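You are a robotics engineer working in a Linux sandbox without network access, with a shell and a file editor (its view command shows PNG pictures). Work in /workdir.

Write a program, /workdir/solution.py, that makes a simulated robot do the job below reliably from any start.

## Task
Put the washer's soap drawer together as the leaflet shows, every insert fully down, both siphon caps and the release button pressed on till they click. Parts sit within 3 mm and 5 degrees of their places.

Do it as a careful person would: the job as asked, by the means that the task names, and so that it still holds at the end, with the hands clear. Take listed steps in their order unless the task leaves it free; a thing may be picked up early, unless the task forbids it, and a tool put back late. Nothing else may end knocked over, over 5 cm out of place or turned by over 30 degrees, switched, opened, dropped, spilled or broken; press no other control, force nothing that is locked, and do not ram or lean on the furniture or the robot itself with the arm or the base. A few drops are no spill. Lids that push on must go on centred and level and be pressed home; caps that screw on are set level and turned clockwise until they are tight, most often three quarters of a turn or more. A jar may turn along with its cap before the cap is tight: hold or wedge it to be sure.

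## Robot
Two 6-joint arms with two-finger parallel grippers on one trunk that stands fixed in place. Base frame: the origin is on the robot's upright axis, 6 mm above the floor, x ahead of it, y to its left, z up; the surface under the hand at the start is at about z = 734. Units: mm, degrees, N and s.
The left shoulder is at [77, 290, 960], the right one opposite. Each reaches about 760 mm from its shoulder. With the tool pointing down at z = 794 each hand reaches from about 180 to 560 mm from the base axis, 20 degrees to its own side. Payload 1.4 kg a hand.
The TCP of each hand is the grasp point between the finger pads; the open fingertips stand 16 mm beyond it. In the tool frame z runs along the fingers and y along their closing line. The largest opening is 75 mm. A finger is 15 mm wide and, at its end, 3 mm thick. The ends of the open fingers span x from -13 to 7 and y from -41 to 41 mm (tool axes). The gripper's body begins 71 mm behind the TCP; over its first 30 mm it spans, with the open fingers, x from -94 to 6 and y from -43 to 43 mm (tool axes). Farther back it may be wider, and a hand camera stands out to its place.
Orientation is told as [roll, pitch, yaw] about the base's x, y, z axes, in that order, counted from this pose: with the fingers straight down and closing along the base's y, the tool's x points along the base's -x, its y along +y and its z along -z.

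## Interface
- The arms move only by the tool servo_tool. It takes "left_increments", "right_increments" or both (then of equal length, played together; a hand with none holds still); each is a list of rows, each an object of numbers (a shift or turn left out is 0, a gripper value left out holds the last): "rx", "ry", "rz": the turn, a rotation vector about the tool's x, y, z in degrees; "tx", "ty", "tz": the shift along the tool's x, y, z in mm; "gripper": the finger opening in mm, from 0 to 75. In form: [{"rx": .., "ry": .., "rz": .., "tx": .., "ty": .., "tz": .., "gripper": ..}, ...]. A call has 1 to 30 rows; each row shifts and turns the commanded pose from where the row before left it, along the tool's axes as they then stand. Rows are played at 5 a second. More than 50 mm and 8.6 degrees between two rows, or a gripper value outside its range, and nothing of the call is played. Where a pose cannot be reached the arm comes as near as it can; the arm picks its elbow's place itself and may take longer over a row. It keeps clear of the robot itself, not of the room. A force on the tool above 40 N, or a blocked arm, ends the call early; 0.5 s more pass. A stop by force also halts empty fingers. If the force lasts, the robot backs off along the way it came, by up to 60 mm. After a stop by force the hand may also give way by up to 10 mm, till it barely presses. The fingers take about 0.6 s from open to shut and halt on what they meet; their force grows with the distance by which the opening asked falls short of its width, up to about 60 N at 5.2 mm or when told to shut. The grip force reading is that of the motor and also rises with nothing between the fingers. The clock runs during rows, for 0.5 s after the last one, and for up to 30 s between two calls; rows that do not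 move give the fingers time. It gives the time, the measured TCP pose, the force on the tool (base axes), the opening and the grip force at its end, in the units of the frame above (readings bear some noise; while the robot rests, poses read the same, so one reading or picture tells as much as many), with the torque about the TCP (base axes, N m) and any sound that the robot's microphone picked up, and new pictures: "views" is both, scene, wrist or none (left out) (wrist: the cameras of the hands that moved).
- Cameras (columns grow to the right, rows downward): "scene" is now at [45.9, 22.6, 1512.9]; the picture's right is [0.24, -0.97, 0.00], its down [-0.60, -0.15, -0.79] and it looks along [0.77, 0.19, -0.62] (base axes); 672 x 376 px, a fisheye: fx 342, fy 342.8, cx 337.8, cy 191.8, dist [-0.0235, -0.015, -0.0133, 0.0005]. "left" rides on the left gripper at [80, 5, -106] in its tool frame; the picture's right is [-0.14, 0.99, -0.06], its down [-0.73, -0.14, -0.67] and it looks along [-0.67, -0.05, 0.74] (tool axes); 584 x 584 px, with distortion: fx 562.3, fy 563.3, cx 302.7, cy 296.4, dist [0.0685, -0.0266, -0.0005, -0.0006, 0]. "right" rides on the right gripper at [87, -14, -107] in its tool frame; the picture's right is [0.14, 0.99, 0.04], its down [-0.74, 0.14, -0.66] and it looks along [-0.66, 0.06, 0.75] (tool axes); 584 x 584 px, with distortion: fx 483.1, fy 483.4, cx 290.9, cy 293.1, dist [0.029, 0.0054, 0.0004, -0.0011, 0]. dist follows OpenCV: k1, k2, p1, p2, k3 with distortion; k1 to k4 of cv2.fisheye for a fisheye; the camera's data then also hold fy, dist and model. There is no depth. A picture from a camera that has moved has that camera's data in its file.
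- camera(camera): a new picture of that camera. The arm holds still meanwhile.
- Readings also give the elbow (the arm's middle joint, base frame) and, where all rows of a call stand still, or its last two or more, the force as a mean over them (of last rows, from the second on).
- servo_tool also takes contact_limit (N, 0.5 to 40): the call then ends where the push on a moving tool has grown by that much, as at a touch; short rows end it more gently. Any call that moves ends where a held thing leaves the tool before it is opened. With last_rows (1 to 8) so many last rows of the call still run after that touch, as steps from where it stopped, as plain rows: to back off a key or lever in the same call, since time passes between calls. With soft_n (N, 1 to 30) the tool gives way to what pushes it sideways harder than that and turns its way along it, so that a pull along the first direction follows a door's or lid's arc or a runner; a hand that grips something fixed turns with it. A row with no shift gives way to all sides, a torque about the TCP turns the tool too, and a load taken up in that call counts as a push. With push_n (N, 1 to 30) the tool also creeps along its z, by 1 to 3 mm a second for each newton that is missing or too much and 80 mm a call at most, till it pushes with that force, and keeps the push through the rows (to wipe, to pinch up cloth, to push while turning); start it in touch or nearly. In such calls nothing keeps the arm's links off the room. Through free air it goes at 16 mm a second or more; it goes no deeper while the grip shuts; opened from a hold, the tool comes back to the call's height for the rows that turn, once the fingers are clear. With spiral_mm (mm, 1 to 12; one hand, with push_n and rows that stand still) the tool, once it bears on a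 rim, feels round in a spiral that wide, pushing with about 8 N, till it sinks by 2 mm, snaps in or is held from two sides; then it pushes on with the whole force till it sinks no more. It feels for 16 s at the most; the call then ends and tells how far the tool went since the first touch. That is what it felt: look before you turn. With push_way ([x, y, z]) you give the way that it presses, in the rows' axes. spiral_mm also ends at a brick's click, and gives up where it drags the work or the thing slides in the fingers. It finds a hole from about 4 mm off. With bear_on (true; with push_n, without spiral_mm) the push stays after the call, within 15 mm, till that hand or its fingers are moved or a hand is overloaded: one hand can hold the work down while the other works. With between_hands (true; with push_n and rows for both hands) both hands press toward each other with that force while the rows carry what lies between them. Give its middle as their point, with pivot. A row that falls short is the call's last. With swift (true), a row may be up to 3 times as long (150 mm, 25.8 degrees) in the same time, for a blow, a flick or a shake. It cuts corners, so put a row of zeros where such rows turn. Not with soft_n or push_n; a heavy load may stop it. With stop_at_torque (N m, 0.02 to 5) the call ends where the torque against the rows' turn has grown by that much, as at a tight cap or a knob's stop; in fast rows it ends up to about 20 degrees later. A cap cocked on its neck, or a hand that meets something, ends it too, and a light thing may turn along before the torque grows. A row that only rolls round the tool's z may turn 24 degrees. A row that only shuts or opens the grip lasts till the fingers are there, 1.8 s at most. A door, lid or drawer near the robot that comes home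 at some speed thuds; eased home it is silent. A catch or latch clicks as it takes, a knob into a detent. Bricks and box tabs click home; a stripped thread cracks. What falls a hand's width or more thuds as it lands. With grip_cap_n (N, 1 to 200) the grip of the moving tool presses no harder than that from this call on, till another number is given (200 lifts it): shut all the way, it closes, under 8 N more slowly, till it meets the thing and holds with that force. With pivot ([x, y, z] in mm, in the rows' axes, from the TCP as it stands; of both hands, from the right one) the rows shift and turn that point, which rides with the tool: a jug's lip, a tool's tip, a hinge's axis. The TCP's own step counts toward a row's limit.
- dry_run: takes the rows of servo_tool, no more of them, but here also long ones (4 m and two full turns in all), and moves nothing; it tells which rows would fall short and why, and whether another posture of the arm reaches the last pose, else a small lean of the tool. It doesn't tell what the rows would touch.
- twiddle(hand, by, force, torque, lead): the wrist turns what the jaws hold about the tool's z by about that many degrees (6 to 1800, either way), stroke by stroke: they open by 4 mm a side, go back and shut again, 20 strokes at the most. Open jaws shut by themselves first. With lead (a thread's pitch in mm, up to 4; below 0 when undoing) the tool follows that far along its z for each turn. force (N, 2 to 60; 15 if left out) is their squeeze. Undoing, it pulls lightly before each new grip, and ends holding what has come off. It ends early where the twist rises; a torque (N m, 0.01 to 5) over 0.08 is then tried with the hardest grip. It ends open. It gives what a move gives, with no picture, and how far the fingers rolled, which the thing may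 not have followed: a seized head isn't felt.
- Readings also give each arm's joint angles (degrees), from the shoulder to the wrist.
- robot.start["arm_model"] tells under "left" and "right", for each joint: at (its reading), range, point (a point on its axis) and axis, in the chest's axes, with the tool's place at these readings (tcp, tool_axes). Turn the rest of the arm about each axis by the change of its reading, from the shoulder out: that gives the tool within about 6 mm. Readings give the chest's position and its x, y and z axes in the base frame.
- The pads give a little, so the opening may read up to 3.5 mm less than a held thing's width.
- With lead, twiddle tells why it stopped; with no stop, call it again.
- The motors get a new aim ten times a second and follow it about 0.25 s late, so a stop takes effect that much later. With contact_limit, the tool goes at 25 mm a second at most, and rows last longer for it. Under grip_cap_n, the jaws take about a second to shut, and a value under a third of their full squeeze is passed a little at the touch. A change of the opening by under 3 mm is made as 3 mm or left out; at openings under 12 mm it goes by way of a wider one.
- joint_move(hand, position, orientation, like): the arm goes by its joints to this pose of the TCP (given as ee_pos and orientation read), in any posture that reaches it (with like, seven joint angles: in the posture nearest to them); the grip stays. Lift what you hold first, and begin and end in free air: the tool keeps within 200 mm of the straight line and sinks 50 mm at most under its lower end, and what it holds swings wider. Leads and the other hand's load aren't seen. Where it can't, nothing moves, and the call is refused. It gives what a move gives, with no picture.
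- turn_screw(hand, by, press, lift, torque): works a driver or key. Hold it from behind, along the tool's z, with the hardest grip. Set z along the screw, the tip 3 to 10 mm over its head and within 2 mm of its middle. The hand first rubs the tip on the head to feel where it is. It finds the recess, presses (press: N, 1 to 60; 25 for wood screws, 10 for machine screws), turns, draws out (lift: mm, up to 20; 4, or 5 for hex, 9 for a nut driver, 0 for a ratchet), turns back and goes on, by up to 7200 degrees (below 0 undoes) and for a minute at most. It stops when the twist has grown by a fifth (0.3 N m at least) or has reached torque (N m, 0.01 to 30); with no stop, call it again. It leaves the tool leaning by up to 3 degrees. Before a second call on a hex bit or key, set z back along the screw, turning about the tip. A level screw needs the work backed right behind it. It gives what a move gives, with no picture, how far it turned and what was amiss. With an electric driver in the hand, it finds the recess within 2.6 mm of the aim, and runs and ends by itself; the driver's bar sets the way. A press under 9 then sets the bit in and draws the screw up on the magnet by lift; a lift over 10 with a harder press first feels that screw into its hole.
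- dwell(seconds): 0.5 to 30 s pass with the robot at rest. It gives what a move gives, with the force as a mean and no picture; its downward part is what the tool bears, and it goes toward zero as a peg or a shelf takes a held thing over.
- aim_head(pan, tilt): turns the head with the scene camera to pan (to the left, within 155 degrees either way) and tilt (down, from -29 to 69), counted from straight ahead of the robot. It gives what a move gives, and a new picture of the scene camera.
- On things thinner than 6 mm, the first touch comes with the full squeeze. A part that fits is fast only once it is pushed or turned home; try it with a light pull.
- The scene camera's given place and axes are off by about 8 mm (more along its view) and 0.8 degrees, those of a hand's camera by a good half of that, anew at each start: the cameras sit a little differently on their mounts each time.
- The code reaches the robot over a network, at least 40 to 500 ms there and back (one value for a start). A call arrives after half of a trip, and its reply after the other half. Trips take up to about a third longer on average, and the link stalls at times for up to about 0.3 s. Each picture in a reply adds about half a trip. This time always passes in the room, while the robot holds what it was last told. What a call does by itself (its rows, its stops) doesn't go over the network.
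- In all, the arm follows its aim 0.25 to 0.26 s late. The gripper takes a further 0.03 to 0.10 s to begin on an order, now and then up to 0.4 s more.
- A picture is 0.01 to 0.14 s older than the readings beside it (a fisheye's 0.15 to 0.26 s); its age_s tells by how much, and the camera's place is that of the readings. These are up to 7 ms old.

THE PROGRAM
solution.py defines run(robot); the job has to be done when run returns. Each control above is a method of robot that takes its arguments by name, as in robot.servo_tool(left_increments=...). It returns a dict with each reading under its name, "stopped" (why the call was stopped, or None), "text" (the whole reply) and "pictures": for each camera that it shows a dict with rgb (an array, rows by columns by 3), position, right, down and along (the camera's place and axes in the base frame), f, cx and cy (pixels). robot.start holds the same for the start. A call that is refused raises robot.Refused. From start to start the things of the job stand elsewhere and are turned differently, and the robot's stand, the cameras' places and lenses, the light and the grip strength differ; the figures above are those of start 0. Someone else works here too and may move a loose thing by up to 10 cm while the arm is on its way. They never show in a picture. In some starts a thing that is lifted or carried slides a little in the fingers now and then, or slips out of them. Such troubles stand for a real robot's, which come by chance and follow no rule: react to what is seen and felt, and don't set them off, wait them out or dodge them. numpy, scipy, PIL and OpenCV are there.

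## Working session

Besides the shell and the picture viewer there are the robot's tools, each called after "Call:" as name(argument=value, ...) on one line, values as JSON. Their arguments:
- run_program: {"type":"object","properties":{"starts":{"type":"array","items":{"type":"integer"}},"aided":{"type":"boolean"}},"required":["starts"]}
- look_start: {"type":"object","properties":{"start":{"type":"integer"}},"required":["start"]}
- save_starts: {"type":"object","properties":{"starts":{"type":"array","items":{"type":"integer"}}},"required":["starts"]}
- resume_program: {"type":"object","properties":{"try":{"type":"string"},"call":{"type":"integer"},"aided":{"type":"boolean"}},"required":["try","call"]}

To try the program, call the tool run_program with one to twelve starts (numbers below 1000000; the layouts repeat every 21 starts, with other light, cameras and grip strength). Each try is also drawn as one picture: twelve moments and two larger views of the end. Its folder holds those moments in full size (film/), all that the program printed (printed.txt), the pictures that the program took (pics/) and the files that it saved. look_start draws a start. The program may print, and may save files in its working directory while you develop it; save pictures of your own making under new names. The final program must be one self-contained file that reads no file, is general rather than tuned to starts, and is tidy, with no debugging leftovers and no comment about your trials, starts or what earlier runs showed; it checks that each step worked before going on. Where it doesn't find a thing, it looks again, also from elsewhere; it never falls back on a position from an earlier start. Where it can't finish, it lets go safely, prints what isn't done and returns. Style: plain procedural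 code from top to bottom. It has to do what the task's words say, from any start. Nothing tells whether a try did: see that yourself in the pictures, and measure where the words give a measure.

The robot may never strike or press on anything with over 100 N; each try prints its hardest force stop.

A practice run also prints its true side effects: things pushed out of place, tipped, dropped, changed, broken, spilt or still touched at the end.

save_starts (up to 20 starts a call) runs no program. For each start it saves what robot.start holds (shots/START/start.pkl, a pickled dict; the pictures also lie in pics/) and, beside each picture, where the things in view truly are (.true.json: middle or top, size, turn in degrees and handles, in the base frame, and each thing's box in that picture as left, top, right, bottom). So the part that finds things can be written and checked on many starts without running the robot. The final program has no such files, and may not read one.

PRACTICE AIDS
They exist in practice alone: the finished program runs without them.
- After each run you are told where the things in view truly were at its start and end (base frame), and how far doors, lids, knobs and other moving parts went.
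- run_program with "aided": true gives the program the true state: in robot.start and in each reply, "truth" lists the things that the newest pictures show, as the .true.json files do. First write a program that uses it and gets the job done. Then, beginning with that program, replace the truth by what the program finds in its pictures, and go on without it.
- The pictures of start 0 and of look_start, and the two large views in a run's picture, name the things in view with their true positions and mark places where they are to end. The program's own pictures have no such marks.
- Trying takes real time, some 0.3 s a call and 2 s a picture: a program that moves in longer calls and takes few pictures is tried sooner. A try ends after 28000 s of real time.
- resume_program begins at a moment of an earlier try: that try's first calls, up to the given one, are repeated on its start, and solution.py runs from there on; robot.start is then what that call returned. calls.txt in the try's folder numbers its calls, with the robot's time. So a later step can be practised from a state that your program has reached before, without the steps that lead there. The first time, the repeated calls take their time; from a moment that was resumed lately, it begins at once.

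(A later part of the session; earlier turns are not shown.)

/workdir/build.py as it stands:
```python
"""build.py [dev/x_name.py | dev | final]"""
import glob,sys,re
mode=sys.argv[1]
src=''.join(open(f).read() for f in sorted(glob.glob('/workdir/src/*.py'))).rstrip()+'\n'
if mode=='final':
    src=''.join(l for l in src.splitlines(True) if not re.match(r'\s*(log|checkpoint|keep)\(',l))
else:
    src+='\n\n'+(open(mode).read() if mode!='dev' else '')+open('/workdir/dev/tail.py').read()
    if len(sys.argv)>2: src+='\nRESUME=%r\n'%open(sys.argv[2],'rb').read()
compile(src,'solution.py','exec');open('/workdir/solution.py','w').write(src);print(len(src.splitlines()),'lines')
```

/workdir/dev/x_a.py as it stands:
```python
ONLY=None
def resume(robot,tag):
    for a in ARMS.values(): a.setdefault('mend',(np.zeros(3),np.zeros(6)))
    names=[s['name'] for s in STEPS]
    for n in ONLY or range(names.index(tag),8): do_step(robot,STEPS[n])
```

```bash
cd /workdir && cat src/g_find.py
```

```text
# ---------------------------------------------------------------------------
# Finding the parts: roughly by their colours, exactly by their edges
# ---------------------------------------------------------------------------
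# Middle and spread of log(red / green) and log(blue / green), with the drawer counted as grey.
COLOURS = [("blue", -0.6, 0.43, 0.28, 0.14), ("warm", 0.68, -0.95, 0.13, 0.3), ("warm", 0.22, -1.3, 0.13, 0.3),
           ("green", -0.48, -0.68, 0.2, 0.15), ("grey", 0.03, -0.04, 0.07, 0.08),
           ("ground", -0.22, -0.14, 0.07, 0.09), ("ground", 0.28, -0.39, 0.1, 0.12)]


def tints(rgb):
    levels = np.log(rgb + np.float32(3))
    return levels[..., ::2] - levels[..., 1:2]


def learn_casts(views):
    """Each camera's colour cast, from the white drawer."""
    points = apply(WORLD["drawer"], shift_grid(45, 8) * (2, 1, 0) + 40 * Z)
    for camera in {view["camera"] for view in views}:
        pixels = [pick_pixels(view["rgb"], project(view, points[in_sight(view, points)]))
                  for view in views if view["camera"] == camera]
        WORLD["casts"][camera] = np.median(tints(np.vstack(pixels)), 0)


def has_colour(view, colour):
    if "colours" not in view:
        a, b = np.moveaxis(tints(view["rgb"]) - WORLD["casts"][view["camera"]], -1, 0)
        view["colours"] = np.argmin([((a - a0) / sa) ** 2 + ((b - b0) / sb) ** 2 + 2 * float(np.log(sa * sb))
                                     for _, a0, b0, sa, sb in COLOURS], 0).astype(np.uint8)
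    return np.array([entry[0] == colour for entry in COLOURS])[view["colours"]]


def covered(view, shape, place):
    """The pixels that a shape covers, with a margin."""
    mask, points = np.zeros(view["range"].shape, np.uint8), apply(place, shape["points"])
    points = points[apply(inv(view["pose"]), points)[:, 2] > 20]
    if len(points):
        cv2.fillConvexPoly(mask, cv2.convexHull(project(view, points).astype(np.int32)), 1)
    return cv2.dilate(mask, np.ones((3, 3), np.uint8), iterations=1 if view["fisheye"] else 4) > 0


def beyond_table(view):
    """The pixels that show the room round the table."""
    top = cv2.erode(has_colour(view, "ground").astype(np.uint8), np.ones((5, 5), np.uint8))
    patches = [patch for patch in cv2.findContours(top, cv2.RETR_EXTERNAL, cv2.CHAIN_APPROX_SIMPLE)[0]
               if cv2.contourArea(patch) > 0.01 * top.size]
    return cv2.fillConvexPoly(top * 0, cv2.convexHull(np.vstack(patches)), 1) == 0 if patches else top < 0


def votes(view, part, place=None):
    """For each pixel 1 if it may show the part, -1 if it does not, and 0 if something known is in the way.
    With the part's rough pose, only what stands before it is in the way."""
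    kind = KINDS[part["kind"]]
    matching, unknown = has_colour(view, kind["colour"]), view["range"] < FAR
    if place is None:
        unknown |= covered(view, LEAFLET, WORLD["leaflet"]) | beyond_table(view)
    known = [(DRAWER, WORLD["drawer"], "grey")] + [(KINDS[other["kind"]]["shape"], other["pose"], KINDS[other["kind"]]["colour"])
                                                   for other in others_than(part)]
    for shape, where, colour in known:
        before = place is None or blocked(shape, apply(inv(where), view["pose"][:3, 3]),
                                          apply(inv(where) @ place, kind["shape"]["filling"])).any()
        unknown |= covered(view, shape, where) & np.where(matching, colour == kind["colour"], before)
    return cv2.GaussianBlur(np.where(unknown, 0, np.where(matching, 1, -1)).astype(np.float32), (0, 0), 1)


def singled_out(view, part, ballot):
    """A view with the votes for a part, and with only the edges next to that part's colour."""
    near = cv2.dilate(has_colour(view, KINDS[part["kind"]]["colour"]).astype(np.uint8), np.ones((9, 9), np.uint8))
    weight = (0.05 + 0.95 * cv2.GaussianBlur(near.astype(np.float32), (0, 0), 1))[..., None]
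    return dict(view, gx=view["gx"] * weight, gy=view["gy"] * weight, ballot=ballot, blur=None)


def likely_spots(part, views, ballots, count=3):
    """Points above the ground that have the part's colour in all views, the best first."""
    shape = KINDS[part["kind"]]["shape"]
    grid = np.stack(np.meshgrid(np.arange(170, 800, 5.0), np.arange(-600, 600, 5.0), [0.0], indexing="ij"), -1)[:, :, 0]
    grid[..., 2] = ground_height(grid)
    layers = [sum(pick_pixels(ballot, project(view, grid + height * Z)) for view, ballot in zip(views, ballots))
              for height in np.arange(5, shape["size"][2], 15)]
    merit, spots = ndimage.gaussian_filter(np.square(np.maximum(layers, 0)).sum(0), norm(shape["size"]) / 25), []
    for _ in range(count):
        if merit.max() > 0.01:
            spots.append(grid.reshape(-1, 3)[merit.argmax()])
            merit[norm(grid - spots[-1], axis=-1) < 0.4 * norm(shape["size"]) + 10] = 0
    return spots


def magnification(view, point):
    return view["focal"][0] / norm(view["pose"][:3, 3] - point)


def best_shift(shape, place, shifts, views, reluctance=0.0):
    """The best agreement of edges and colour over these shifts of a pose, and the pose that has it."""
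    filling, scores = apply(place, shape["filling"][:30]) + shifts[:, None], -reluctance * norm(shifts, axis=1)
    for view in views:
        blur = 2.5 * max(magnification(view, place[:3, 3]), 1.3)
        blur = view["blur"] if abs((view["blur"] or 0) - blur) < 1.5 else int(blur + 0.5)
        scores += (score_shifts(view, shape, place, shifts, blur, 70)
                   + 0.4 * pick_pixels(view["ballot"], project(view, filling)).mean(1))
    return scores.max(), shifted(place, shifts[scores.argmax()])


def colour_share(part, place, views, screens):
    """How much of a part at this pose has the part's colour, where it is in sight."""
    kind, hits = KINDS[part["kind"]], []
    points = apply(place, kind["shape"]["filling"])
    for view in views:
        hits += list(pick_pixels(has_colour(view, kind["colour"]), project(view, points[in_sight(view, points, screens)])))
    return np.sum(hits) / (len(hits) + 1)


def fit_part(part, views, place, belief, reaches=(7, 5, 3, 2, 1.5), expected=None, pivot=None):
    """An edge fit of a part, with a merit that also counts its colour; less so where it is expected, as sheen pales it."""
    screens = screens_for(part)
    fit = fit_edges(views, KINDS[part["kind"]]["shape"], place, belief, reaches, screens, expected, pivot)
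    fit["merit"] = fit["score"] * np.interp(colour_share(part, fit["pose"], views, screens), (0, 0.85),
                                            (0 if expected is None else 0.7, 1))
    return fit


def leaning_guess(shape, place, views):
    """Tip a pose about, step by step, while that improves it."""
    shifts = np.vstack([shift_grid(5, 2.5) + height * Z for height in (-5, -2.5, 0, 2.5, 5)])
    score = -np.inf
    for angle in (10, 10, 10, 5, 5, 2.5):
        for axis in (X, -X, Y, -Y, Z, -Z):
            guess = best_shift(shape, nudged(place, np.r_[0, 0, 0, angle * axis], apply(place, shape["middle"])), shifts, views)
            score, place = max((score, place), guess, key=lambda choice: choice[0])
    return place


def fit_on_ground(part, views, place, belief):
    """A fit of a part whose merit is less if it lies in the ground or hovers over it."""
    fit = fit_part(part, views, place, belief)
    points = apply(inv(WORLD["board"]) @ fit["pose"], KINDS[part["kind"]]["shape"]["points"])
    fit["merit"] *= np.interp(box_distance(GROUND["boxes"], points).min(), (-6, -3, 5, 15), (0.75, 1, 1, 0.85))
    return fit


def pose_near(part, spot, views):
    """The best fit of a part that lies about this spot in any way."""
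    kind = KINDS[part["kind"]]
    shape, size = kind["shape"], norm(kind["shape"]["size"])
    shifts, firsts, seconds = shift_grid(8 + size / 6, 1.5 + size / 60), [], []
    for rest in kind["rests"]:
        span = 360 // len(kind["alike"]) if abs(rest[2, 2]) > 0.9 else 360
        guesses = [best_shift(shape, resting(shape, spot, turn(Z * yaw) @ rest), shifts, views)
                   for yaw in np.arange(0, span, 15 if size < 50 else 7.5 if rest is UPRIGHT else 12)]
        guesses.sort(key=lambda guess: -guess[0])
        firsts.append(guesses[0][1])
        seconds += [guess for _, guess in guesses if norm(turn_vector(guess @ inv(firsts[-1]))) > 25][:1]
    fits = [fit_on_ground(part, views, guess, trust([5, 5, 1, 0.3, 0.3, 8])) for guess in firsts + seconds]
    best = max(fits, key=lambda fit: fit["merit"])
    for guess in firsts if best["merit"] < 0.55 else ():
        fit = fit_on_ground(part, views, leaning_guess(shape, guess, views), trust([4] * 6))
        best = fit if fit["merit"] > best["merit"] + 0.06 else best
    return best


def right_way_round(part, place, views, evidence=0.0):
    """A part's pose with its dark mark on the side where the views show it, and how sure that is."""
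    if "mark" not in KINDS[part["kind"]]:
        return place, np.inf
    mark, around, inward, shade, turn_over = KINDS[part["kind"]]["mark"]
    for sign, side in ((1, place), (-1, place @ turn_over)):
        for view in views:
            sight = apply(side, np.mean(mark, 0)) - view["pose"][:3, 3]
            facing = unit(sight) @ side[:3, :3] @ inward
            if facing * 9 * view["focal"][0] / norm(sight) > 5 and in_sight(view, apply(side, mark), screens_for(part)).all():
                exact = fit_part(part, [view], side, trust([2, 2, 2, 0.1, 0.1, 0.1]), (3, 2))["pose"]
                dark, light = (np.median(pick_pixels(view["rgb"], project(view, apply(exact, points))).mean(-1))
                               for points in (mark, around))
                log("   end", sign, facing, dark / (light + 1))
                evidence += sign * facing * np.clip((shade - dark / (light + 1)) / (0.6 - 0.6 * shade), -1.2, 2)
    return place if evidence >= 0 else place @ turn_over, abs(evidence)


def locate(part, views):
    """Search these views for a part. Gives the best fit, or None."""
    ballots, best = [votes(view, part) for view in views], None
    for spot in likely_spots(part, views, ballots):
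        near = spot + shift_grid(20, 10) + 15 * Z
        sharpness = [in_sight(view, near, screens_for(part)).mean() ** 2 * magnification(view, spot) for view in views]
        some = [index for index in np.argsort(sharpness)[::-1][:3] if sharpness[index] > 0.05]
        if some:
            fit = pose_near(part, spot, [singled_out(views[index], part, ballots[index]) for index in some])
            log("   spot", part["kind"], spot, np.array(some), fit["merit"], fit["score"])
            best = fit if best is None or fit["merit"] > best["merit"] else best
            if best["merit"] > 0.4:
                break
    if best is None or best["merit"] < 0.2:
        return None
    best["pose"], best["sureness"] = right_way_round(part, best["pose"], views)
    return best


def track(part, views, place, belief, shifts, turns=((0, 0, 0),), pivot=None):
    """Fit a part that is near this pose, by about one of the shifts and turns."""
    shape, views = KINDS[part["kind"]]["shape"], [singled_out(view, part, votes(view, part, place)) for view in views]
    pivot = apply(place, shape["middle"]) if pivot is None else pivot
    guesses = [best_shift(shape, nudged(place, np.r_[0, 0, 0, angles], pivot), shifts, views, 0.005) for angles in turns]
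    guesses.sort(key=lambda guess: -guess[0])
    fits = [fit_part(part, views, guess, belief, expected=place, pivot=pivot) for _, guess in guesses[:2] + [(0, place)]]
    fit = max(fits, key=lambda choice: choice["merit"] - 0.005 * norm(difference(choice["pose"], place, pivot)[:3]))
    keep("track", part["kind"], views, fit, place, belief, shifts, turns, pivot, WORLD["parts"], WORLD["drawer"])
    return fit


def track_lying(part, views, height_doubt):
    """Fit a part that lies about where it was seen last. The flatter the view, the more a miss is put down to height."""
    tilted = np.abs(part["pose"][2, :3]).max() < 0.995 and abs(part["pose"][2, 2]) > 0.1
    plane = turn_onto(Z, (views[-1]["pose"] - part["pose"])[:3, 3] * (1, 1, 6))
    belief = trust([4, 4, height_doubt] + [3 if tilted else 0.2] * 2 + [5])
    belief[:3, :3] = plane @ belief[:3, :3] @ plane.T
    return track(part, views, part["pose"], belief, shift_grid(12, 1.2, *plane.T[:2]), np.outer((-6, 0, 6), Z))


def mend(view, place, found):
    """Mend the poses of a hand's view and of its arm, knowing the true place of a thing that the view has at found."""
    arm, tool = ARMS[view["camera"]], model_tool(view["camera"], view["q"])
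    view["pose"] = place @ inv(found) @ view["pose"]
    arm["mend"] = tool[:3, 3], difference(view["pose"] @ inv(arm["mount"]), tool, tool[:3, 3])


def shapes_in_hands():
    return [(KINDS[arm["held"]["kind"]]["shape"], tool_now(hand) @ arm["held"]["in_hand"])
            for hand, arm in ARMS.items() if arm["held"]]


def registered(view):
    """A hand's view, its pose mended by what it shows of the drawer and the board."""
    pivot = at_height(view, view["centre"] * (1, 0.6), WORLD["board"][2, 3])[0]
    fit = fit_edges([view], STATION, WORLD["board"], trust([2] * 3 + [0.3] * 3), (7, 5, 3, 2, 1.5),
                    shapes_besides() + shapes_in_hands(), pivot=pivot)
    log("  registered", fit["score"], fit["count"], difference(fit["pose"], WORLD["board"], pivot))
    if fit["score"] > 0.5 and fit["count"] > 100:
        mend(view, WORLD["board"], fit["pose"])
    return view


def best_look(robot, target, azimuths, distance, elevation, screens):
    """Look at a point with the hand that can do it best."""
    choices = {hand: view_joints(hand, target, azimuths, distance, elevation, 80, screens=screens) for hand in HANDS}
    hand = min(HANDS, key=lambda hand: choices[hand][1] + norm(tool_now(hand)[:3, 3] - target) / 600)
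    travel(robot, hand, choices[hand][0], WIDE_OPEN)
    return registered(hand_view(robot, hand))


def inspect(robot, part):
    """Look closely at a part whose pose is known roughly. Tells whether it is there."""
    shape, views = KINDS[part["kind"]]["shape"], []
    azimuths, elevation = range(0, 360, 15), 58
    if part["pose"][2, 2] > 0.9 and shape["size"][0] < 0.2 * shape["size"][1]:
        azimuths, elevation = azimuth_of(part["pose"][:3, 0]) + np.array([-30, 0, 30, 150, 180, 210]), 50
    for _ in range(3):
        if part["sureness"] < 1 and abs(part["pose"][2, 2]) < 0.5:
            azimuths, elevation = azimuth_of(part["pose"][:3, 2]) + np.array([0, 180]) + (0, 25, -25)[len(views)], 45
        views.append(best_look(robot, apply(part["pose"], shape["middle"]), azimuths, 170 + norm(shape["size"]) / 2,
                               elevation, screens_for(part)))
        fit = track_lying(part, views, 0.7)
        if fit["merit"] < 0.5:
            fit = max([fit, locate(part, views) or fit], key=lambda choice: choice["merit"])
        log("inspect", part["kind"], fit["merit"], difference(fit["pose"], part["pose"], fit["pivot"]))
        if fit["merit"] > 0.33:
            part["pose"], part["sureness"] = right_way_round(part, fit["pose"], views, part["sureness"] * ("sureness" not in fit))
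            if part["sureness"] > 0.5 and (fit["merit"] > 0.5 or len(views) > 1):
                return True
        azimuths = azimuth_of(views[-1]["pose"][:3, 2]) + np.array([-70, 70])
    return fit["merit"] > 0.33


def search_for(robot, part):
    """Look for a part where the head sees its colour and where it was last, then all over the board."""
    head, views = overview(robot), []
    spots = likely_spots(part, [head], [votes(head, part)]) + [part[key] for key in ("last",) if key in part]
    stops = [(spot, azimuth, 300, 65) for spot in spots for azimuth in (-40, 40)]
    stops += [(apply(WORLD["board"], (*target, 25)), azimuth + 15, distance + 40, elevation + 10)
              for _, target, azimuth, distance, elevation in TOUR]
    for target, azimuth, distance, elevation in stops:
        views = views[-3:] + [best_look(robot, target + 10 * Z, [azimuth], distance, elevation, screens_for(part))]
        fit = locate(part, [head] + views)
        if fit and fit["merit"] > 0.33:
            part.update(pose=fit["pose"], sureness=fit["sureness"])
            if inspect(robot, part):
                return
            part["pose"] = None
    raise Trouble(f"the {part['kind']} is not to be found")


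def find_parts(robot):
    """Find all parts in the views of the survey, the larger of each colour first."""
    views = WORLD.pop("views")
    learn_casts(views)
    views = [registered(view) if view["camera"] in HANDS else view for view in views]
    for kind in ("grille", "strainer", "gate", "panel", "divider", "cap", "cap", "button"):
        part = {"kind": kind, "pose": None}
        WORLD["parts"].append(part)
        fit = locate(part, views)
        if fit and fit["merit"] > 0.33:
            part.update(pose=fit["pose"], sureness=fit["sureness"])
        else:
            search_for(robot, part)
```

```bash
cd /workdir && cat src/h_handle.py src/i_insert.py | head -c 29500
```

```text
# ---------------------------------------------------------------------------
# Taking parts and setting them down
# ---------------------------------------------------------------------------
def lose(part):
    """Note that a part's pose is no longer known."""
    for hand, arm in ARMS.items():
        if arm["held"] is part:
            part["pose"], arm["held"] = tool_now(hand) @ part["in_hand"], None
    part["last"] = np.r_[part["pose"][:2, 3], WORLD["board"][2, 3]]
    part["pose"] = None
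    return Trouble(f"the {part['kind']} is not where it should be")


def check_hold(hand):
    part = ARMS[hand]["held"]
    if ARMS[hand]["gap"] < max(part["width"] / 2 - 1, 0.6):
        raise lose(part)


def lift(robot, hand, height):
    """Lift the held part straight up, unless it holds fast."""
    relax(robot, hand)
    rise(robot, hand, 20, 6)
    log("lift", ARMS[hand]["force"])
    if ARMS[hand]["force"][2] < -8:
        kind = ARMS[hand]["held"]["kind"]
        let_go(robot, hand, 10)
        raise Trouble(f"the {kind} does not come free")
    if height > 25:
        rise(robot, hand, height - 20, 8)
    check_hold(hand)


def descend(robot, hand, goal, tolerance):
    """Lower the open fingers round a part, anew if one comes down on top of it. Tells whether they got there."""
    tips = placed_balls(goal, hand_balls(hand, ARMS[hand]["gap"]))
    floor, aim = max((ground_height(tips[:, :3]) - tips @ (0, 0, 1, -1)).max(), 0), goal
    for _ in range(3):
        settle(robot, hand, goal, tolerance=tolerance)
        go_straight(robot, hand, aim, 8)
        for jogs_left in range(3, -1, -1):
            miss = apply(tool_now(hand), PINCH) - apply(goal, PINCH)
            if -2.5 < miss[2] < 3 or not jogs_left or not jog(robot, hand, np.sign(miss[2])):
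                break
        log("  descend", miss, floor)
        if miss[2] < floor + 5.5:
            settle(robot, hand, goal, tolerance=1.3, tries=4)
            return True
        rise(robot, hand, 20)
        aim = shifted(aim, miss * (-0.7, -0.7, 0))
    return False


def grasp(robot, part, move, goal):
    """Shut the fingers, which stand near the goal pose, on a part. Tells whether they hold it."""
    hand = move["hand"]
    grip, width, _ = (column[move["grip"]] for column in grip_table(hand, part["kind"]))
    relax(robot, hand, min(width + 16, move["opening"]))
    # The lower of two fingers leaves the ground as they shut, so the hand follows it down.
    for spare in (9, 3) if abs(goal[2, 1]) > 0.2 and part["pose"] is not None else ():
        if (tool_now(hand) - goal)[2, 3] > 1.5:
            jog(robot, hand, 1)
        play(robot, hand, [ARMS[hand]["aim"]] * 2, min(width + spare, move["opening"]))
        log("  sloping", ARMS[hand]["gap"], difference(tool_now(hand), goal, apply(goal, PINCH)), ARMS[hand]["force"])
    play(robot, hand, [ARMS[hand]["aim"]] * 3, 0)
    log("gripped", ARMS[hand]["gap"], difference(tool_now(hand), goal, apply(goal, PINCH)))
    if not max(width - 4.5, 0.6) < ARMS[hand]["gap"] < width + 2:
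        relax(robot, hand, move["opening"])
        return False
    slip = apply(inv(tool_now(hand)) @ goal, PINCH) - PINCH
    part.update(pose=None, in_hand=shifted(inv(grip), slip * (1, 0, 1)), width=width, grip=move["grip"])
    ARMS[hand]["held"] = part
    return True


def take(robot, part, move):
    """Come over a part, see where it is from there unless it is hidden, grip it and lift it."""
    hand = move["hand"]
    part["pose"] = move["start"]
    part.setdefault("bad grips", []).append((hand, move["grip"]))
    goal = part["pose"] @ grip_table(hand, part["kind"])[0][move["grip"]]
    come_over(robot, hand, within_reach(hand, goal), 30, move["opening"])
    view = registered(hand_view(robot, hand))
    if in_sight(view, apply(part["pose"], KINDS[part["kind"]]["shape"]["filling"]), screens_for(part)).mean() > 0.45:
        fit = track_lying(part, [view], 0.1)
        log("take", part["kind"], fit["merit"], fit["count"], difference(fit["pose"], part["pose"], fit["pivot"]))
        if fit["merit"] < 0.3:
            raise lose(part)
        goal = nudged(goal, difference(fit["pose"], part["pose"], apply(goal, PINCH)) * (1, 1, 1, 0, 0, 1), apply(goal, PINCH))
    goal, spare = within_reach(hand, goal), move["opening"] - grip_table(hand, part["kind"])[1][move["grip"]]
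    if norm((straddling(goal, spare) - tool_now(hand))[:2, 3]) > 5:
        go_straight(robot, hand, shifted(straddling(goal, spare), 30 * Z))
    if not (descend(robot, hand, straddling(goal, spare), spare / 9) and grasp(robot, part, move, goal)):
        rise(robot, hand, 50)
        raise Trouble(f"the fingers missed the {part['kind']}")
    lift(robot, hand, 50)
    part["bad grips"].pop()


def hand_over(robot, part, move):
    """Hold a part out in the air, and take it with the other hand."""
    taker, giver = move["hand"], other_hand(move["hand"])
    grip, width = grip_table(taker, part["kind"])[0][move["grip"]], part["width"]
    travel(robot, giver, joints_for(giver, move["start"] @ inv(part["in_hand"])))
    travel(robot, taker, joints_for(taker, move["start"] @ grip @ STAND_OFF), move["opening"], False)
    for _ in range(3):
        check_hold(giver)
        see_in_hand(giver, [hand_view(robot, giver)], 7)
        place, view = tool_now(giver) @ part["in_hand"], hand_view(robot, taker)
        fit = track(part, [view], place, trust([1] * 6), shift_grid(10, 1, *view["pose"][:3, :2].T))
        log("offered", fit["merit"], fit["count"], difference(fit["pose"], place, fit["pivot"]))
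        if fit["merit"] > 0.4:
            mend(view, place, fit["pose"])
        go_straight(robot, taker, place @ grip @ pose(-30 * Z))
        go_straight(robot, taker, place @ grip, 7)
        settle(robot, taker, place @ grip, tolerance=1.5, axes=tool_now(taker)[:3, :3], tries=4)
        settle(robot, giver, tool_now(taker) @ inv(part["in_hand"] @ grip), apply(part["in_hand"] @ grip, PINCH), 1.5,
               axes=tool_now(giver)[:3, :3], tries=4)
        if grasp(robot, part, move, tool_now(giver) @ part["in_hand"] @ grip):
            ARMS[giver]["held"] = None
            relax(robot, giver, width + 20)
            go_straight(robot, giver, tool_now(giver) @ STAND_OFF)
            travel(robot, giver, parked(giver))
            return
        go_straight(robot, taker, place @ grip @ STAND_OFF)
    raise Trouble(f"the {part['kind']} could not be passed to the other hand")


def see_in_hand(hand, views, radius):
    """Find how the held part has slid and turned between the fingers' pads. Tells whether it is to be seen there."""
    part, tool = ARMS[hand]["held"], tool_now(hand)
    x, y, z = tool[:3, :3].T
    planned = inv(grip_table(hand, part["kind"])[0][part["grip"]])
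    expected = tool @ nudged(planned, difference(part["in_hand"], planned, PINCH) * (1, 0, 1, 0, 1, 0), PINCH)
    fits = []
    for reach, step in ((radius, 1.0), (16, 1.5)):
        fits.append(track(part, views, expected, trust([reach / 3, 0.1, reach / 3, 0.1, reach / 3, 0.05], tool[:3, :3]),
                          shift_grid(reach, step, x, z), np.outer(np.arange(-(reach // 2), reach // 2 + 1) * 2.5 * step, y),
                          apply(tool, PINCH)))
        log("in hand", len(views), fits[-1]["merit"], fits[-1]["count"], difference(inv(tool) @ fits[-1]["pose"], planned, PINCH))
        if fits[-1]["merit"] > 0.48:
            break
    fit = fits[-1] if fits[-1]["merit"] > fits[0]["merit"] + 0.04 else fits[0]
    if fit["merit"] > 0.3:
        part["in_hand"] = inv(tool) @ fit["pose"]
    return fit["merit"] > 0.3


def let_go(robot, hand, spare):
    part = ARMS[hand]["held"]
    relax(robot, hand)
    part["pose"], ARMS[hand]["held"] = tool_now(hand) @ part["in_hand"], None
    play(robot, hand, [ARMS[hand]["aim"]] * 2, part["width"] + 3)
    relax(robot, hand, part["width"] + spare)
    rise(robot, hand, 50, 7)


def set_down(robot, hand, target):
    """Stand or lay the held part on the ground, in about the target pose."""
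    part = ARMS[hand]["held"]
    kind = KINDS[part["kind"]]
    come_over(robot, hand, target @ inv(part["in_hand"]), 25)
    check_hold(hand)
    see_in_hand(hand, [registered(hand_view(robot, hand))], 5)
    goal = target @ inv(part["in_hand"])
    go_straight(robot, hand, goal, 5)
    for _ in range(4):
        if not jog(robot, hand, 1):
            break
    log("down", difference(tool_now(hand), goal, apply(goal, PINCH)), ARMS[hand]["force"])
    let_go(robot, hand, 20)
    rotation = levelled(part["kind"], part["pose"])[:3, :3]
    up = rotation[:, np.abs(rotation[2]).argmax()]
    level = turn_onto(up * np.sign(up[2]), Z) @ rotation
    part["pose"] = resting(kind["shape"], apply(part["pose"], kind["shape"]["middle"]), level)


def put_aside(robot, hand):
    """Set the held part down wherever that is easiest."""
    part = ARMS[hand]["held"]
    check_hold(hand)
    places = np.vstack(stops_for(part, KINDS[part["kind"]]["rests"]))
    costs = grip_costs(hand, part["kind"], places, obstacles_besides(), 30, 20, 1)[:, part["grip"]] + 5 * (places[:, 2, 2] < 0.9)
    if not np.isfinite(costs.min()):
        raise Trouble(f"there is no place to set the {part['kind']} down")
    set_down(robot, hand, places[costs.argmin()])


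# ---------------------------------------------------------------------------
# Putting a held part into the drawer
# ---------------------------------------------------------------------------
def shows_drawer(view, point):
    """Whether a hand's view shows the drawer about where it should be. If so the view's pose is mended by it,
    most exactly about the given point."""
    hidden = np.any([view["range"] < 0] + [covered(view, *held) for held in shapes_in_hands()], 0)
    bare, expected = dict(view, range=view["range"] * ~hidden), WORLD["drawer"]
    shifts = shift_grid(9, 0.7, *view["pose"][:3, :2].T)
    scores = score_shifts(bare, STATION, expected, shifts, 4, 700)
    guess = shifted(expected, shifts[np.argmax(scores * (1 - 0.02 * norm(shifts, axis=1)))])
    fits = [fit_edges([bare], STATION, start, trust([1] * 3 + [0.2] * 3), (7, 5, 3, 2), shapes_besides(), expected, point)
            for start in (guess, expected)]
    fit = max(fits, key=lambda choice: choice["score"] - 0.01 * norm(difference(choice["pose"], expected, point)[:3]))
    if fit["score"] < 0.48:
        fit = max(fit, search_about(bare, STATION, expected, 16, 1.5), key=lambda choice: choice["score"])
    play_in_blocks = trust([0.4, 0.2, 0.1, 0.05, 0.05, 0.1], expected[:3, :3])
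    fit = fit_edges([bare], DRAWER, fit["pose"], play_in_blocks, (2, 1.5, 1.5), shapes_besides(), pivot=point)
    log("  drawer", view["camera"], fit["score"], fit["count"], difference(fit["pose"], expected, point))
    keep("drawer", view, fit)
    if fit["score"] < 0.42 or fit["count"] < 50:
        return False
    mend(view, expected, fit["pose"])
    return True


def find_drawer_again(robot, hand):
    """Find the board with the head, and with a free hand the drawer, which can slide between its blocks."""
    overview(robot)
    view = look_at(robot, hand, apply(WORLD["drawer"], 25 * Z), [-25 * SIDE[hand]], 330, 60)
    shifts = np.vstack([shift_grid(6, 2) - WORLD["board"][:3, 0] * slide for slide in range(0, 120, 8)])
    guess = shifted(WORLD["board"], shifts[score_shifts(view, DRAWER, WORLD["board"], shifts, 5, 400).argmax()])
    fit = search_about(view, DRAWER, guess, 24, 6)
    log("drawer again", fit["score"], difference(fit["pose"], WORLD["drawer"], WORLD["drawer"][:3, 3]))
    if fit["score"] < 0.42:
        raise Trouble("the drawer is no longer between its blocks")
    step = difference(fit["pose"], WORLD["drawer"], WORLD["drawer"][:3, 3]) * (1, 1, 0, 0, 0, 1)
    move = nudged(np.eye(4), step, WORLD["drawer"][:3, 3])
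    WORLD["drawer"] = move @ WORLD["drawer"]
    for part in WORLD["parts"]:
        if part.get("done"):
            part["pose"] = move @ part["pose"]


def watch(robot, holder, point):
    """Bring the free hand to where its camera sees a point of the other from the side. Tells whether it can."""
    watcher, balls = other_hand(holder), balls_at(holder, ARMS[holder]["q"])
    balls = np.vstack([balls + (0, 0, height, 0) for height in (-50, 0, 30)])
    azimuths = azimuth_of(tool_now(holder)[:3, 1]) + np.array([-15, 15, 165, 195])
    try:
        travel(robot, watcher, view_joints(watcher, point - 45 * Z, azimuths, 250, 50, 75, balls)[0], WIDE_OPEN, False)
    except Trouble:
        return False
    return True


def views_of(robot, cameras, point):
    """Those views of these hands that show the drawer."""
    return [view for view in [hand_view(robot, camera) for camera in cameras] if shows_drawer(view, point)]


def take_aim(robot, cameras, radius):
    """See how the part in the first of these hands stands to the drawer. Tells whether the drawer is there."""
    hand = cameras[0]
    part = ARMS[hand]["held"]
    check_hold(hand)
    views = views_of(robot, cameras, apply(tool_now(hand) @ part["in_hand"], 5 * Z))
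    if views and not see_in_hand(hand, views, radius):
        raise Trouble(f"the {part['kind']} is not to be seen in the hand")
    return bool(views)


def misplacement(hand, seat):
    """Shift and turn of the held part from its seat, along the drawer's axes."""
    miss = difference(tool_now(hand) @ ARMS[hand]["held"]["in_hand"], seat, seat[:3, 3])
    return (miss.reshape(2, 3) @ WORLD["drawer"][:3, :3]).ravel()


def tool_for(hand, seat, offset):
    """The tool pose at which the held part is so far shifted and turned from its seat."""
    step = (np.reshape(offset, (2, 3)) @ WORLD["drawer"][:3, :3].T).ravel()
    return nudged(seat, step, seat[:3, 3]) @ inv(ARMS[hand]["held"]["in_hand"])


def line_up(robot, hand, step, seat):
    """Bring the held part just over the mouth of its seat. Gives the hands that see it; none if the drawer is gone."""
    part = ARMS[hand]["held"]
    entry = np.r_[step["landing"], step["mouth"] - step["seat"][2], step["tilt"]]
    come_over(robot, hand, tool_for(hand, seat, entry), OVER_DRAWER - step["mouth"])
    cameras = [hand] + [other_hand(hand)] * watch(robot, hand, apply(tool_now(hand) @ part["in_hand"], 10 * Z))
    for radius in (7, 3):
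        if not take_aim(robot, cameras, radius):
            return []
        goal, miss = tool_for(hand, seat, entry), misplacement(hand, seat) - entry
        if norm(miss[:3] - 8 * Z) > 7 or norm(miss[3:5]) > 2 or radius > 3:
            arc = point_slopes(hand, PINCH)[:3, 1]
            go_straight(robot, hand, shifted(goal, 8 * arc / arc[2]), 7)
        settle(robot, hand, goal, part["in_hand"][:3, 3], radius / 4, lowered=True)
        log("lined up", wrist_change(hand, goal, part["in_hand"][:3, 3], True)[1], misplacement(hand, seat) - entry)
    return cameras


def lean_on(robot, hand, bearing, force):
    """Let the shoulder bear down by so many degrees beyond its friction, while the held part exerts a force."""
    arm = ARMS[hand]
    aim = arm["q"] + lead_for(hand, SHOULDER) + lead_for_force(hand, arm["held"]["in_hand"][:3, 3], force) + bearing * SHOULDER
    aim[1] -= lead_for_force(hand, arm["held"]["in_hand"][:3, 3], force * Z)[1]
    play(robot, hand, list(np.linspace(arm["aim"], aim, int(np.abs(aim - arm["aim"])[3:].max()) + 2)[1:]) + [aim])


def land(robot, hand, step, seat):
    """Lower the part by the shoulder till it bears on something. Gives that bearing, or None if the part has sunk in."""
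    depth, bearing, now = step["mouth"] - step["seat"][2], 1.1, misplacement(hand, seat)
    for _ in range(9):
        before = now
        lean_on(robot, hand, bearing, -2 * Z * (now[2] < depth + 2.5))
        now = misplacement(hand, seat)
        log("  land", bearing, now - (0, 0, depth, 0, 0, 0), ARMS[hand]["force"])
        if now[2] < depth - step["sunk"]:
            return None
        if before[2] - now[2] < 1:
            if ARMS[hand]["force"][2] > 2.5 or bearing > 1.7:
                break
            bearing += 0.35
    return bearing


def feel_in(robot, cameras, step, seat):
    """Land the part on the mouth of its seat. While it sits on the rim, see where it is, and push it the way
    it has to go, harder till it slides. Tells whether it has sunk into its seat."""
    hand, depth, guides = cameras[0], step["mouth"] - step["seat"][2], list(step["guides"])
    for looks_left in range(3 + len(guides), -1, -1):
        bearing = land(robot, hand, step, seat)
        if bearing is None or not looks_left or not take_aim(robot, cameras, 3):
            break
        start = misplacement(hand, seat)
        entered = start[2] < depth and not step["snaps"]
        way = (guides[0] if entered else step["landing"]) - start[:2]
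        guides = guides[1:] or guides if entered else guides
        log("  on rim", start - (0, 0, depth, 0, 0, 0))
        if norm(way) > 7 + norm(step["landing"]) * 1.3 or abs(start[5]) > 2.5 and not step["snaps"]:
            break
        for force in (2.5, 3.7, 4.9) if entered else (1.3, 1.9, 2.6, 3.4, 4.3):
            lean_on(robot, hand, bearing, WORLD["drawer"][:3, :2] @ unit(way) * force - 2 * Z)
            now = misplacement(hand, seat)
            log("  feel", force, now - (0, 0, depth, 0, 0, 0), ARMS[hand]["force"])
            if start[2] - now[2] > 2.5 or (now - start)[:2] @ unit(way) > norm(way) + 0.5 + force / 2:
                break
    return bearing is None and norm(misplacement(hand, seat)[:2]) < 4.5


def has_snapped():
    return bool(WORLD["sounds"]) and WORLD["sounds"][-1] != "pop"


def push_home(robot, hand, step, seat):
    """Push the part down its seat, harder while it does not move. Tells whether it got home."""
    arm, force, now = ARMS[hand], 0.0, misplacement(hand, seat)
    for _ in range(30):
        before = now
        q = joints_for(hand, tool_for(hand, seat, (0, 0, max(now[2] - np.clip(now[2], 3, 10), -4), 0, 0, 0)))
        if q is None:
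            break
        aim = q + lead_for(hand, q - arm["q"], slow=True) + lead_for_force(hand, arm["held"]["in_hand"][:3, 3], -force * Z)
        play(robot, hand, list(np.linspace(arm["aim"], aim, 4)[1:]) + [aim])
        now = misplacement(hand, seat)
        log("  push", force, now, arm["force"], arm["gap"])
        if before[2] - now[2] < 1.5 or now[2] < 0.5:
            force += 4
        if has_snapped() or force > (33 if step["snaps"] else 16 if now[2] > 0.5 else 8):
            break
    relax(robot, hand)
    log("relaxed", misplacement(hand, seat))
    return has_snapped() if step["snaps"] else misplacement(hand, seat)[2] < 4.5


def is_seated(robot, cameras, part, step, seat):
    """Look whether a part that was pushed home and let go sits fully down."""
    views = views_of(robot, cameras, seat[:3, 3] + 30 * Z)
    fit = track(part, views, seat, trust([0.3, 0.3, 3, 0.4, 0.4, 0.3]), np.outer(np.arange(-2, 50, 0.7), Z)) if views else None
    log("RESULT", step["name"], fit and fit["merit"], fit and difference(fit["pose"], seat, fit["pivot"]), WORLD["sounds"])
    if step["snaps"]:
        return has_snapped()
    if fit and fit["merit"] > 0.3:
        part["pose"] = fit["pose"]
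    elif not inspect(robot, part):
        raise lose(part)
    miss = difference(part["pose"], seat, apply(seat, KINDS[part["kind"]]["shape"]["middle"]))
    return norm(miss[:3]) < 2.7 and angle_between(part["pose"][:3, 2], Z) < 4


def insert(robot, hand, step, target):
    """Put the held part in its seat and let go of it."""
    part, in_drawer = ARMS[hand]["held"], inv(WORLD["drawer"]) @ target
    for _ in range(5):
        seat = WORLD["drawer"] @ in_drawer
        cameras = line_up(robot, hand, step, seat)
        WORLD["sounds"].clear()
        if not cameras:
            find_drawer_again(robot, other_hand(hand))
        elif feel_in(robot, cameras, step, seat) and push_home(robot, hand, step, seat):
            let_go(robot, hand, 8)
            if not is_seated(robot, cameras, part, step, seat):
                raise Trouble(f"the {step['name']} is not fully down")
            part.update(pose=seat, done=True)
            return
        else:
            lift(robot, hand, OVER_DRAWER - step["seat"][2] - misplacement(hand, seat)[2])
    raise Trouble(f"the {step['name']} does not go in")
```

```bash
cd /workdir && cat src/z_run.py; python build.py dev/x_a.py
```

```text
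# ---------------------------------------------------------------------------
# The job
# ---------------------------------------------------------------------------
def next_move(robot, step):
    """The part to move next for a step, and its move: a part for the step, or else one that is in its way."""
    loose = [part for part in WORLD["parts"] if not part.get("done")]
    wanted = [part for part in loose if part["kind"] == step["kind"]]
    for part in loose:
        if part["pose"] is None:
            search_for(robot, part)
    seat = apply(WORLD["drawer"], step["seat"])
    wanted.sort(key=lambda part: (not part.get("in work"), norm(part["pose"][:3, 3] - seat)))
    for part in wanted:
        if not inspect(robot, part):
            raise lose(part)
        move = plan_move(part, step)
        if move:
            part["in work"] = True
            return part, move
    spots = np.array([wanted[0]["pose"][:3, 3], seat])
    distances = [norm(part["pose"][:3, 3] - spots, axis=1).min() for part in loose]
    for index in np.argsort(distances):
        part = loose[index]
        move = part is not wanted[0] and distances[index] < 130 and inspect(robot, part) and plan_move(part, None)
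        if move:
            return part, move
    raise Trouble(f"the {step['name']} cannot be gripped where it lies")


def do_step(robot, step):
    """Move parts till this step of the leaflet is done; after a mishap, look again and go on from there."""
    mishaps = []
    for _ in range(18):
        try:
            for hand in HANDS:
                if ARMS[hand]["held"]:
                    put_aside(robot, hand)
            checkpoint(step["name"])
            part, move = next_move(robot, step)
            log("PLAN", step["name"], part["kind"], move["hand"], move["final"], bool(move["passed_on"]), move["opening"], [round(np.degrees(np.arcsin((move[k] @ grip_table("left", part["kind"])[0][move["grip"]])[2, 0]))) for k in ("start", "target")], move["start"][:3, 3], move["target"][:3, 3])
            take(robot, part, move)
            if move["passed_on"]:
                move = move["passed_on"]
                hand_over(robot, part, move)
            if move["final"]:
                insert(robot, move["hand"], step, move["target"])
                return
            set_down(robot, move["hand"], move["target"])
        except Trouble as trouble:
            log("TROUBLE", trouble)
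            mishaps.append(trouble)
            if len(mishaps) > 7:
                raise
    raise Trouble(f"the {step['name']} could not be brought to its place")


def run(robot):
    left_to_do = list(STEPS)
    try:
        get_bearings(robot)
        survey(robot)
        find_parts(robot)
        for step in STEPS:
            do_step(robot, step)
            left_to_do.pop(0)
    except (Trouble, robot.Refused) as trouble:
        print(f"Stopped because {trouble}. Not done: {', '.join(step['name'] for step in left_to_do)}.")
    for hand in HANDS:
        try:
            if ARMS[hand].get("held"):
                put_aside(robot, hand)
            if "board" in WORLD:
                travel(robot, hand, parked(hand))
        except (Trouble, robot.Refused) as trouble:
            print(f"The {hand} hand is not clear: {trouble}.")
    if not left_to_do:
        print("The soap drawer is put together.")
2140 lines
```

Call:
run_program(starts=[210,214,218,222,224,225], aided=true)

```text
start 210: the program ran to its end; ended at 822 s after 474 calls; force stops 0; side effects: none; picture: runs/024_start210/film.png
truly, at the start (base frame, mm): grey divider middle [515.0, 222.0, 780.0], turned -86.0 degrees; green liquid gate middle [420.0, 195.0, 780.0], turned -105.0 degrees; yellow strainer middle [394.0, -291.0, 780.0], turned 13.0 degrees; blue grille middle [547.0, -324.0, 760.0], turned 18.0 degrees; front panel middle [520.0, 337.0, 782.0], turned 139.0 degrees; blue siphon cap middle [489.0, 191.0, 757.0], turned 123.0 degrees; orange release button middle [466.0, -212.0, 756.0], turned -131.0 degrees
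truly, at the end (base frame, mm): grey divider middle [478.0, -1.0, 784.0], turned -86.0 degrees; green liquid gate middle [418.0, 20.0, 784.0], turned -86.0 degrees; yellow strainer middle [426.0, -89.0, 784.0], turned 93.0 degrees; blue grille middle [482.0, -56.0, 800.0], turned 94.0 degrees; front panel middle [441.0, 117.0, 783.0], turned -86.0 degrees; blue siphon cap middle [475.0, 57.0, 771.0], turned -21.0 degrees; orange release button middle [457.0, -131.0, 792.0], turned -161.0 degrees
The soap drawer is put together.
calls 474 pics 100 sim 822 real 1037 wait 820 mem 544

start 214: the program ran to its end; ended at 1153 s after 679 calls; force stops 1, the hardest at 50 N; side effects: none; picture: runs/024_start214/film.png
truly, at the start (base frame, mm): grey divider middle [482.0, 218.0, 790.0], turned 96.0 degrees; green liquid gate middle [572.0, 171.0, 790.0], turned 78.0 degrees; yellow strainer middle [409.0, -362.0, 790.0], turned 179.0 degrees; blue grille middle [500.0, -276.0, 771.0], turned 2.0 degrees; front panel middle [494.0, 264.0, 792.0], turned 101.0 degrees; blue siphon cap middle [661.0, 224.0, 767.0], turned 101.0 degrees; blue siphon cap middle [646.0, -205.0, 761.0], turned 8.0 degrees; orange release button middle [359.0, -307.0, 757.0], turned 92.0 degrees; soap drawer middle [484.0, -35.0, 783.0], turned -96.0 degrees; drawer work board middle [525.0, -28.0, 760.0], turned -96.0 degrees
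truly, at the end (base frame, mm): grey divider middle [514.0, -25.0, 794.0], turned 84.0 degrees; green liquid gate middle [459.0, 6.0, 794.0], turned 84.0 degrees; yellow strainer middle [448.0, -104.0, 794.0], turned -96.0 degrees; blue grille middle [509.0, -81.0, 811.0], turned 84.0 degrees; front panel middle [498.0, 97.0, 793.0], turned -96.0 degrees; blue siphon cap middle [521.0, 32.0, 781.0], turned 156.0 degrees; orange release button middle [473.0, -150.0, 802.0], turned -62.0 degrees
The soap drawer is put together.
calls 679 pics 133 sim 1153 real 1468 wait 1232 mem 550

start 218: the program ran to its end; ended at 1156 s after 547 calls; force stops 0; side effects: none; picture: runs/024_start218/film.png
truly, at the start (base frame, mm): green liquid gate middle [620.0, 56.0, 780.0], turned 75.0 degrees; yellow strainer middle [416.0, -393.0, 780.0], turned 28.0 degrees; blue grille middle [603.0, -509.0, 761.0], turned -6.0 degrees; front panel middle [594.0, 153.0, 782.0], turned 61.0 degrees; blue siphon cap middle [527.0, -531.0, 757.0], turned -179.0 degrees; orange release button middle [415.0, -452.0, 756.0], turned 21.0 degrees
truly, at the end (base frame, mm): grey divider middle [545.0, -182.0, 784.0], turned -96.0 degrees; green liquid gate middle [489.0, -151.0, 784.0], turned 84.0 degrees; yellow strainer middle [478.0, -260.0, 784.0], turned 84.0 degrees; blue grille middle [539.0, -237.0, 801.0], turned 84.0 degrees; front panel middle [529.0, -58.0, 783.0], turned -96.0 degrees; blue siphon cap middle [551.0, -124.0, 771.0], turned 38.0 degrees; orange release button middle [502.0, -306.0, 792.0], turned -109.0 degrees; soap drawer middle [515.0, -190.0, 773.0], turned -96.0 degrees
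The soap drawer is put together.
calls 547 pics 108 sim 1156 real 1287 wait 1077 mem 550

start 222: the program ran to its end; ended at 893 s after 508 calls; force stops 0; side effects: none; picture: runs/024_start222/film.png
truly, at the start (base frame, mm): grey divider middle [551.0, 140.0, 791.0], turned -90.0 degrees; green liquid gate middle [453.0, 171.0, 791.0], turned 85.0 degrees; yellow strainer middle [336.0, -222.0, 779.0], turned 85.0 degrees; blue grille middle [495.0, -334.0, 772.0], turned 84.0 degrees; front panel middle [417.0, 282.0, 793.0], turned 173.0 degrees; blue siphon cap middle [583.0, 197.0, 768.0], turned -31.0 degrees; blue siphon cap middle [561.0, -378.0, 768.0], turned 168.0 degrees; orange release button middle [404.0, -431.0, 755.0], turned 150.0 degrees; soap drawer middle [459.0, -61.0, 784.0], turned -95.0 degrees; drawer work board middle [499.0, -53.0, 761.0], turned -95.0 degrees
truly, at the end (base frame, mm): grey divider middle [489.0, -52.0, 795.0], turned -95.0 degrees; green liquid gate middle [433.0, -22.0, 795.0], turned 85.0 degrees; yellow strainer middle [423.0, -131.0, 795.0], turned 85.0 degrees; blue grille middle [484.0, -107.0, 812.0], turned 86.0 degrees; front panel middle [469.0, 71.0, 794.0], turned -95.0 degrees; blue siphon cap middle [493.0, 6.0, 782.0], turned -175.0 degrees; orange release button middle [449.0, -177.0, 803.0], turned 113.0 degrees
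The soap drawer is put together.
calls 508 pics 110 sim 893 real 1146 wait 945 mem 550

start 224: the program ran to its end; ended at 933 s after 452 calls; force stops 0; side effects: none; picture: runs/024_start224/film.png
truly, at the start (base frame, mm): grey divider middle [542.0, 236.0, 790.0], turned -76.0 degrees; green liquid gate middle [445.0, 232.0, 790.0], turned -86.0 degrees; yellow strainer middle [492.0, -275.0, 790.0], turned 111.0 degrees; blue grille middle [615.0, -260.0, 770.0], turned -139.0 degrees; front panel middle [465.0, 327.0, 792.0], turned -88.0 degrees; blue siphon cap middle [545.0, -149.0, 767.0], turned 46.0 degrees; orange release button middle [395.0, -247.0, 754.0], turned -35.0 degrees; soap drawer middle [473.0, 17.0, 783.0], turned -86.0 degrees; drawer work board middle [512.0, 32.0, 760.0], turned -86.0 degrees
truly, at the end (base frame, mm): grey divider middle [501.0, 30.0, 794.0], turned -86.0 degrees; green liquid gate middle [441.0, 51.0, 794.0], turned -86.0 degrees; yellow strainer middle [449.0, -58.0, 794.0], turned 94.0 degrees; blue grille middle [505.0, -26.0, 810.0], turned -86.0 degrees; front panel middle [464.0, 149.0, 793.0], turned -86.0 degrees; blue siphon cap middle [498.0, 88.0, 781.0], turned 59.0 degrees
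The soap drawer is put together.
calls 452 pics 99 sim 933 real 1098 wait 894 mem 550

start 225: the program ran to its end; ended at 856 s after 494 calls; force stops 0; side effects: none; picture: runs/024_start225/film.png
truly, at the start (base frame, mm): grey divider middle [476.0, 225.0, 773.0], turned 76.0 degrees; green liquid gate middle [601.0, 181.0, 773.0], turned 77.0 degrees; yellow strainer middle [436.0, -226.0, 773.0], turned 50.0 degrees; blue grille middle [681.0, -335.0, 752.0], turned 1.0 degrees; front panel middle [556.0, 324.0, 775.0], turned 88.0 degrees; blue siphon cap middle [684.0, -280.0, 738.0], turned -3.0 degrees; orange release button middle [504.0, -384.0, 737.0], turned -30.0 degrees; soap drawer middle [511.0, -28.0, 766.0], turned -90.0 degrees; drawer work board middle [551.0, -16.0, 743.0], turned -90.0 degrees
truly, at the end (base frame, mm): grey divider middle [541.0, -17.0, 777.0], turned 90.0 degrees; green liquid gate middle [482.0, 8.0, 777.0], turned 90.0 degrees; yellow strainer middle [482.0, -101.0, 777.0], turned 90.0 degrees; blue grille middle [541.0, -73.0, 794.0], turned 90.0 degrees; front panel middle [511.0, 104.0, 776.0], turned -90.0 degrees; blue siphon cap middle [541.0, 41.0, 764.0], turned 118.0 degrees; orange release button middle [511.0, -145.0, 785.0], turned -36.0 degrees
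The soap drawer is put together.
calls 494 pics 106 sim 856 real 987 wait 781 mem 545
```

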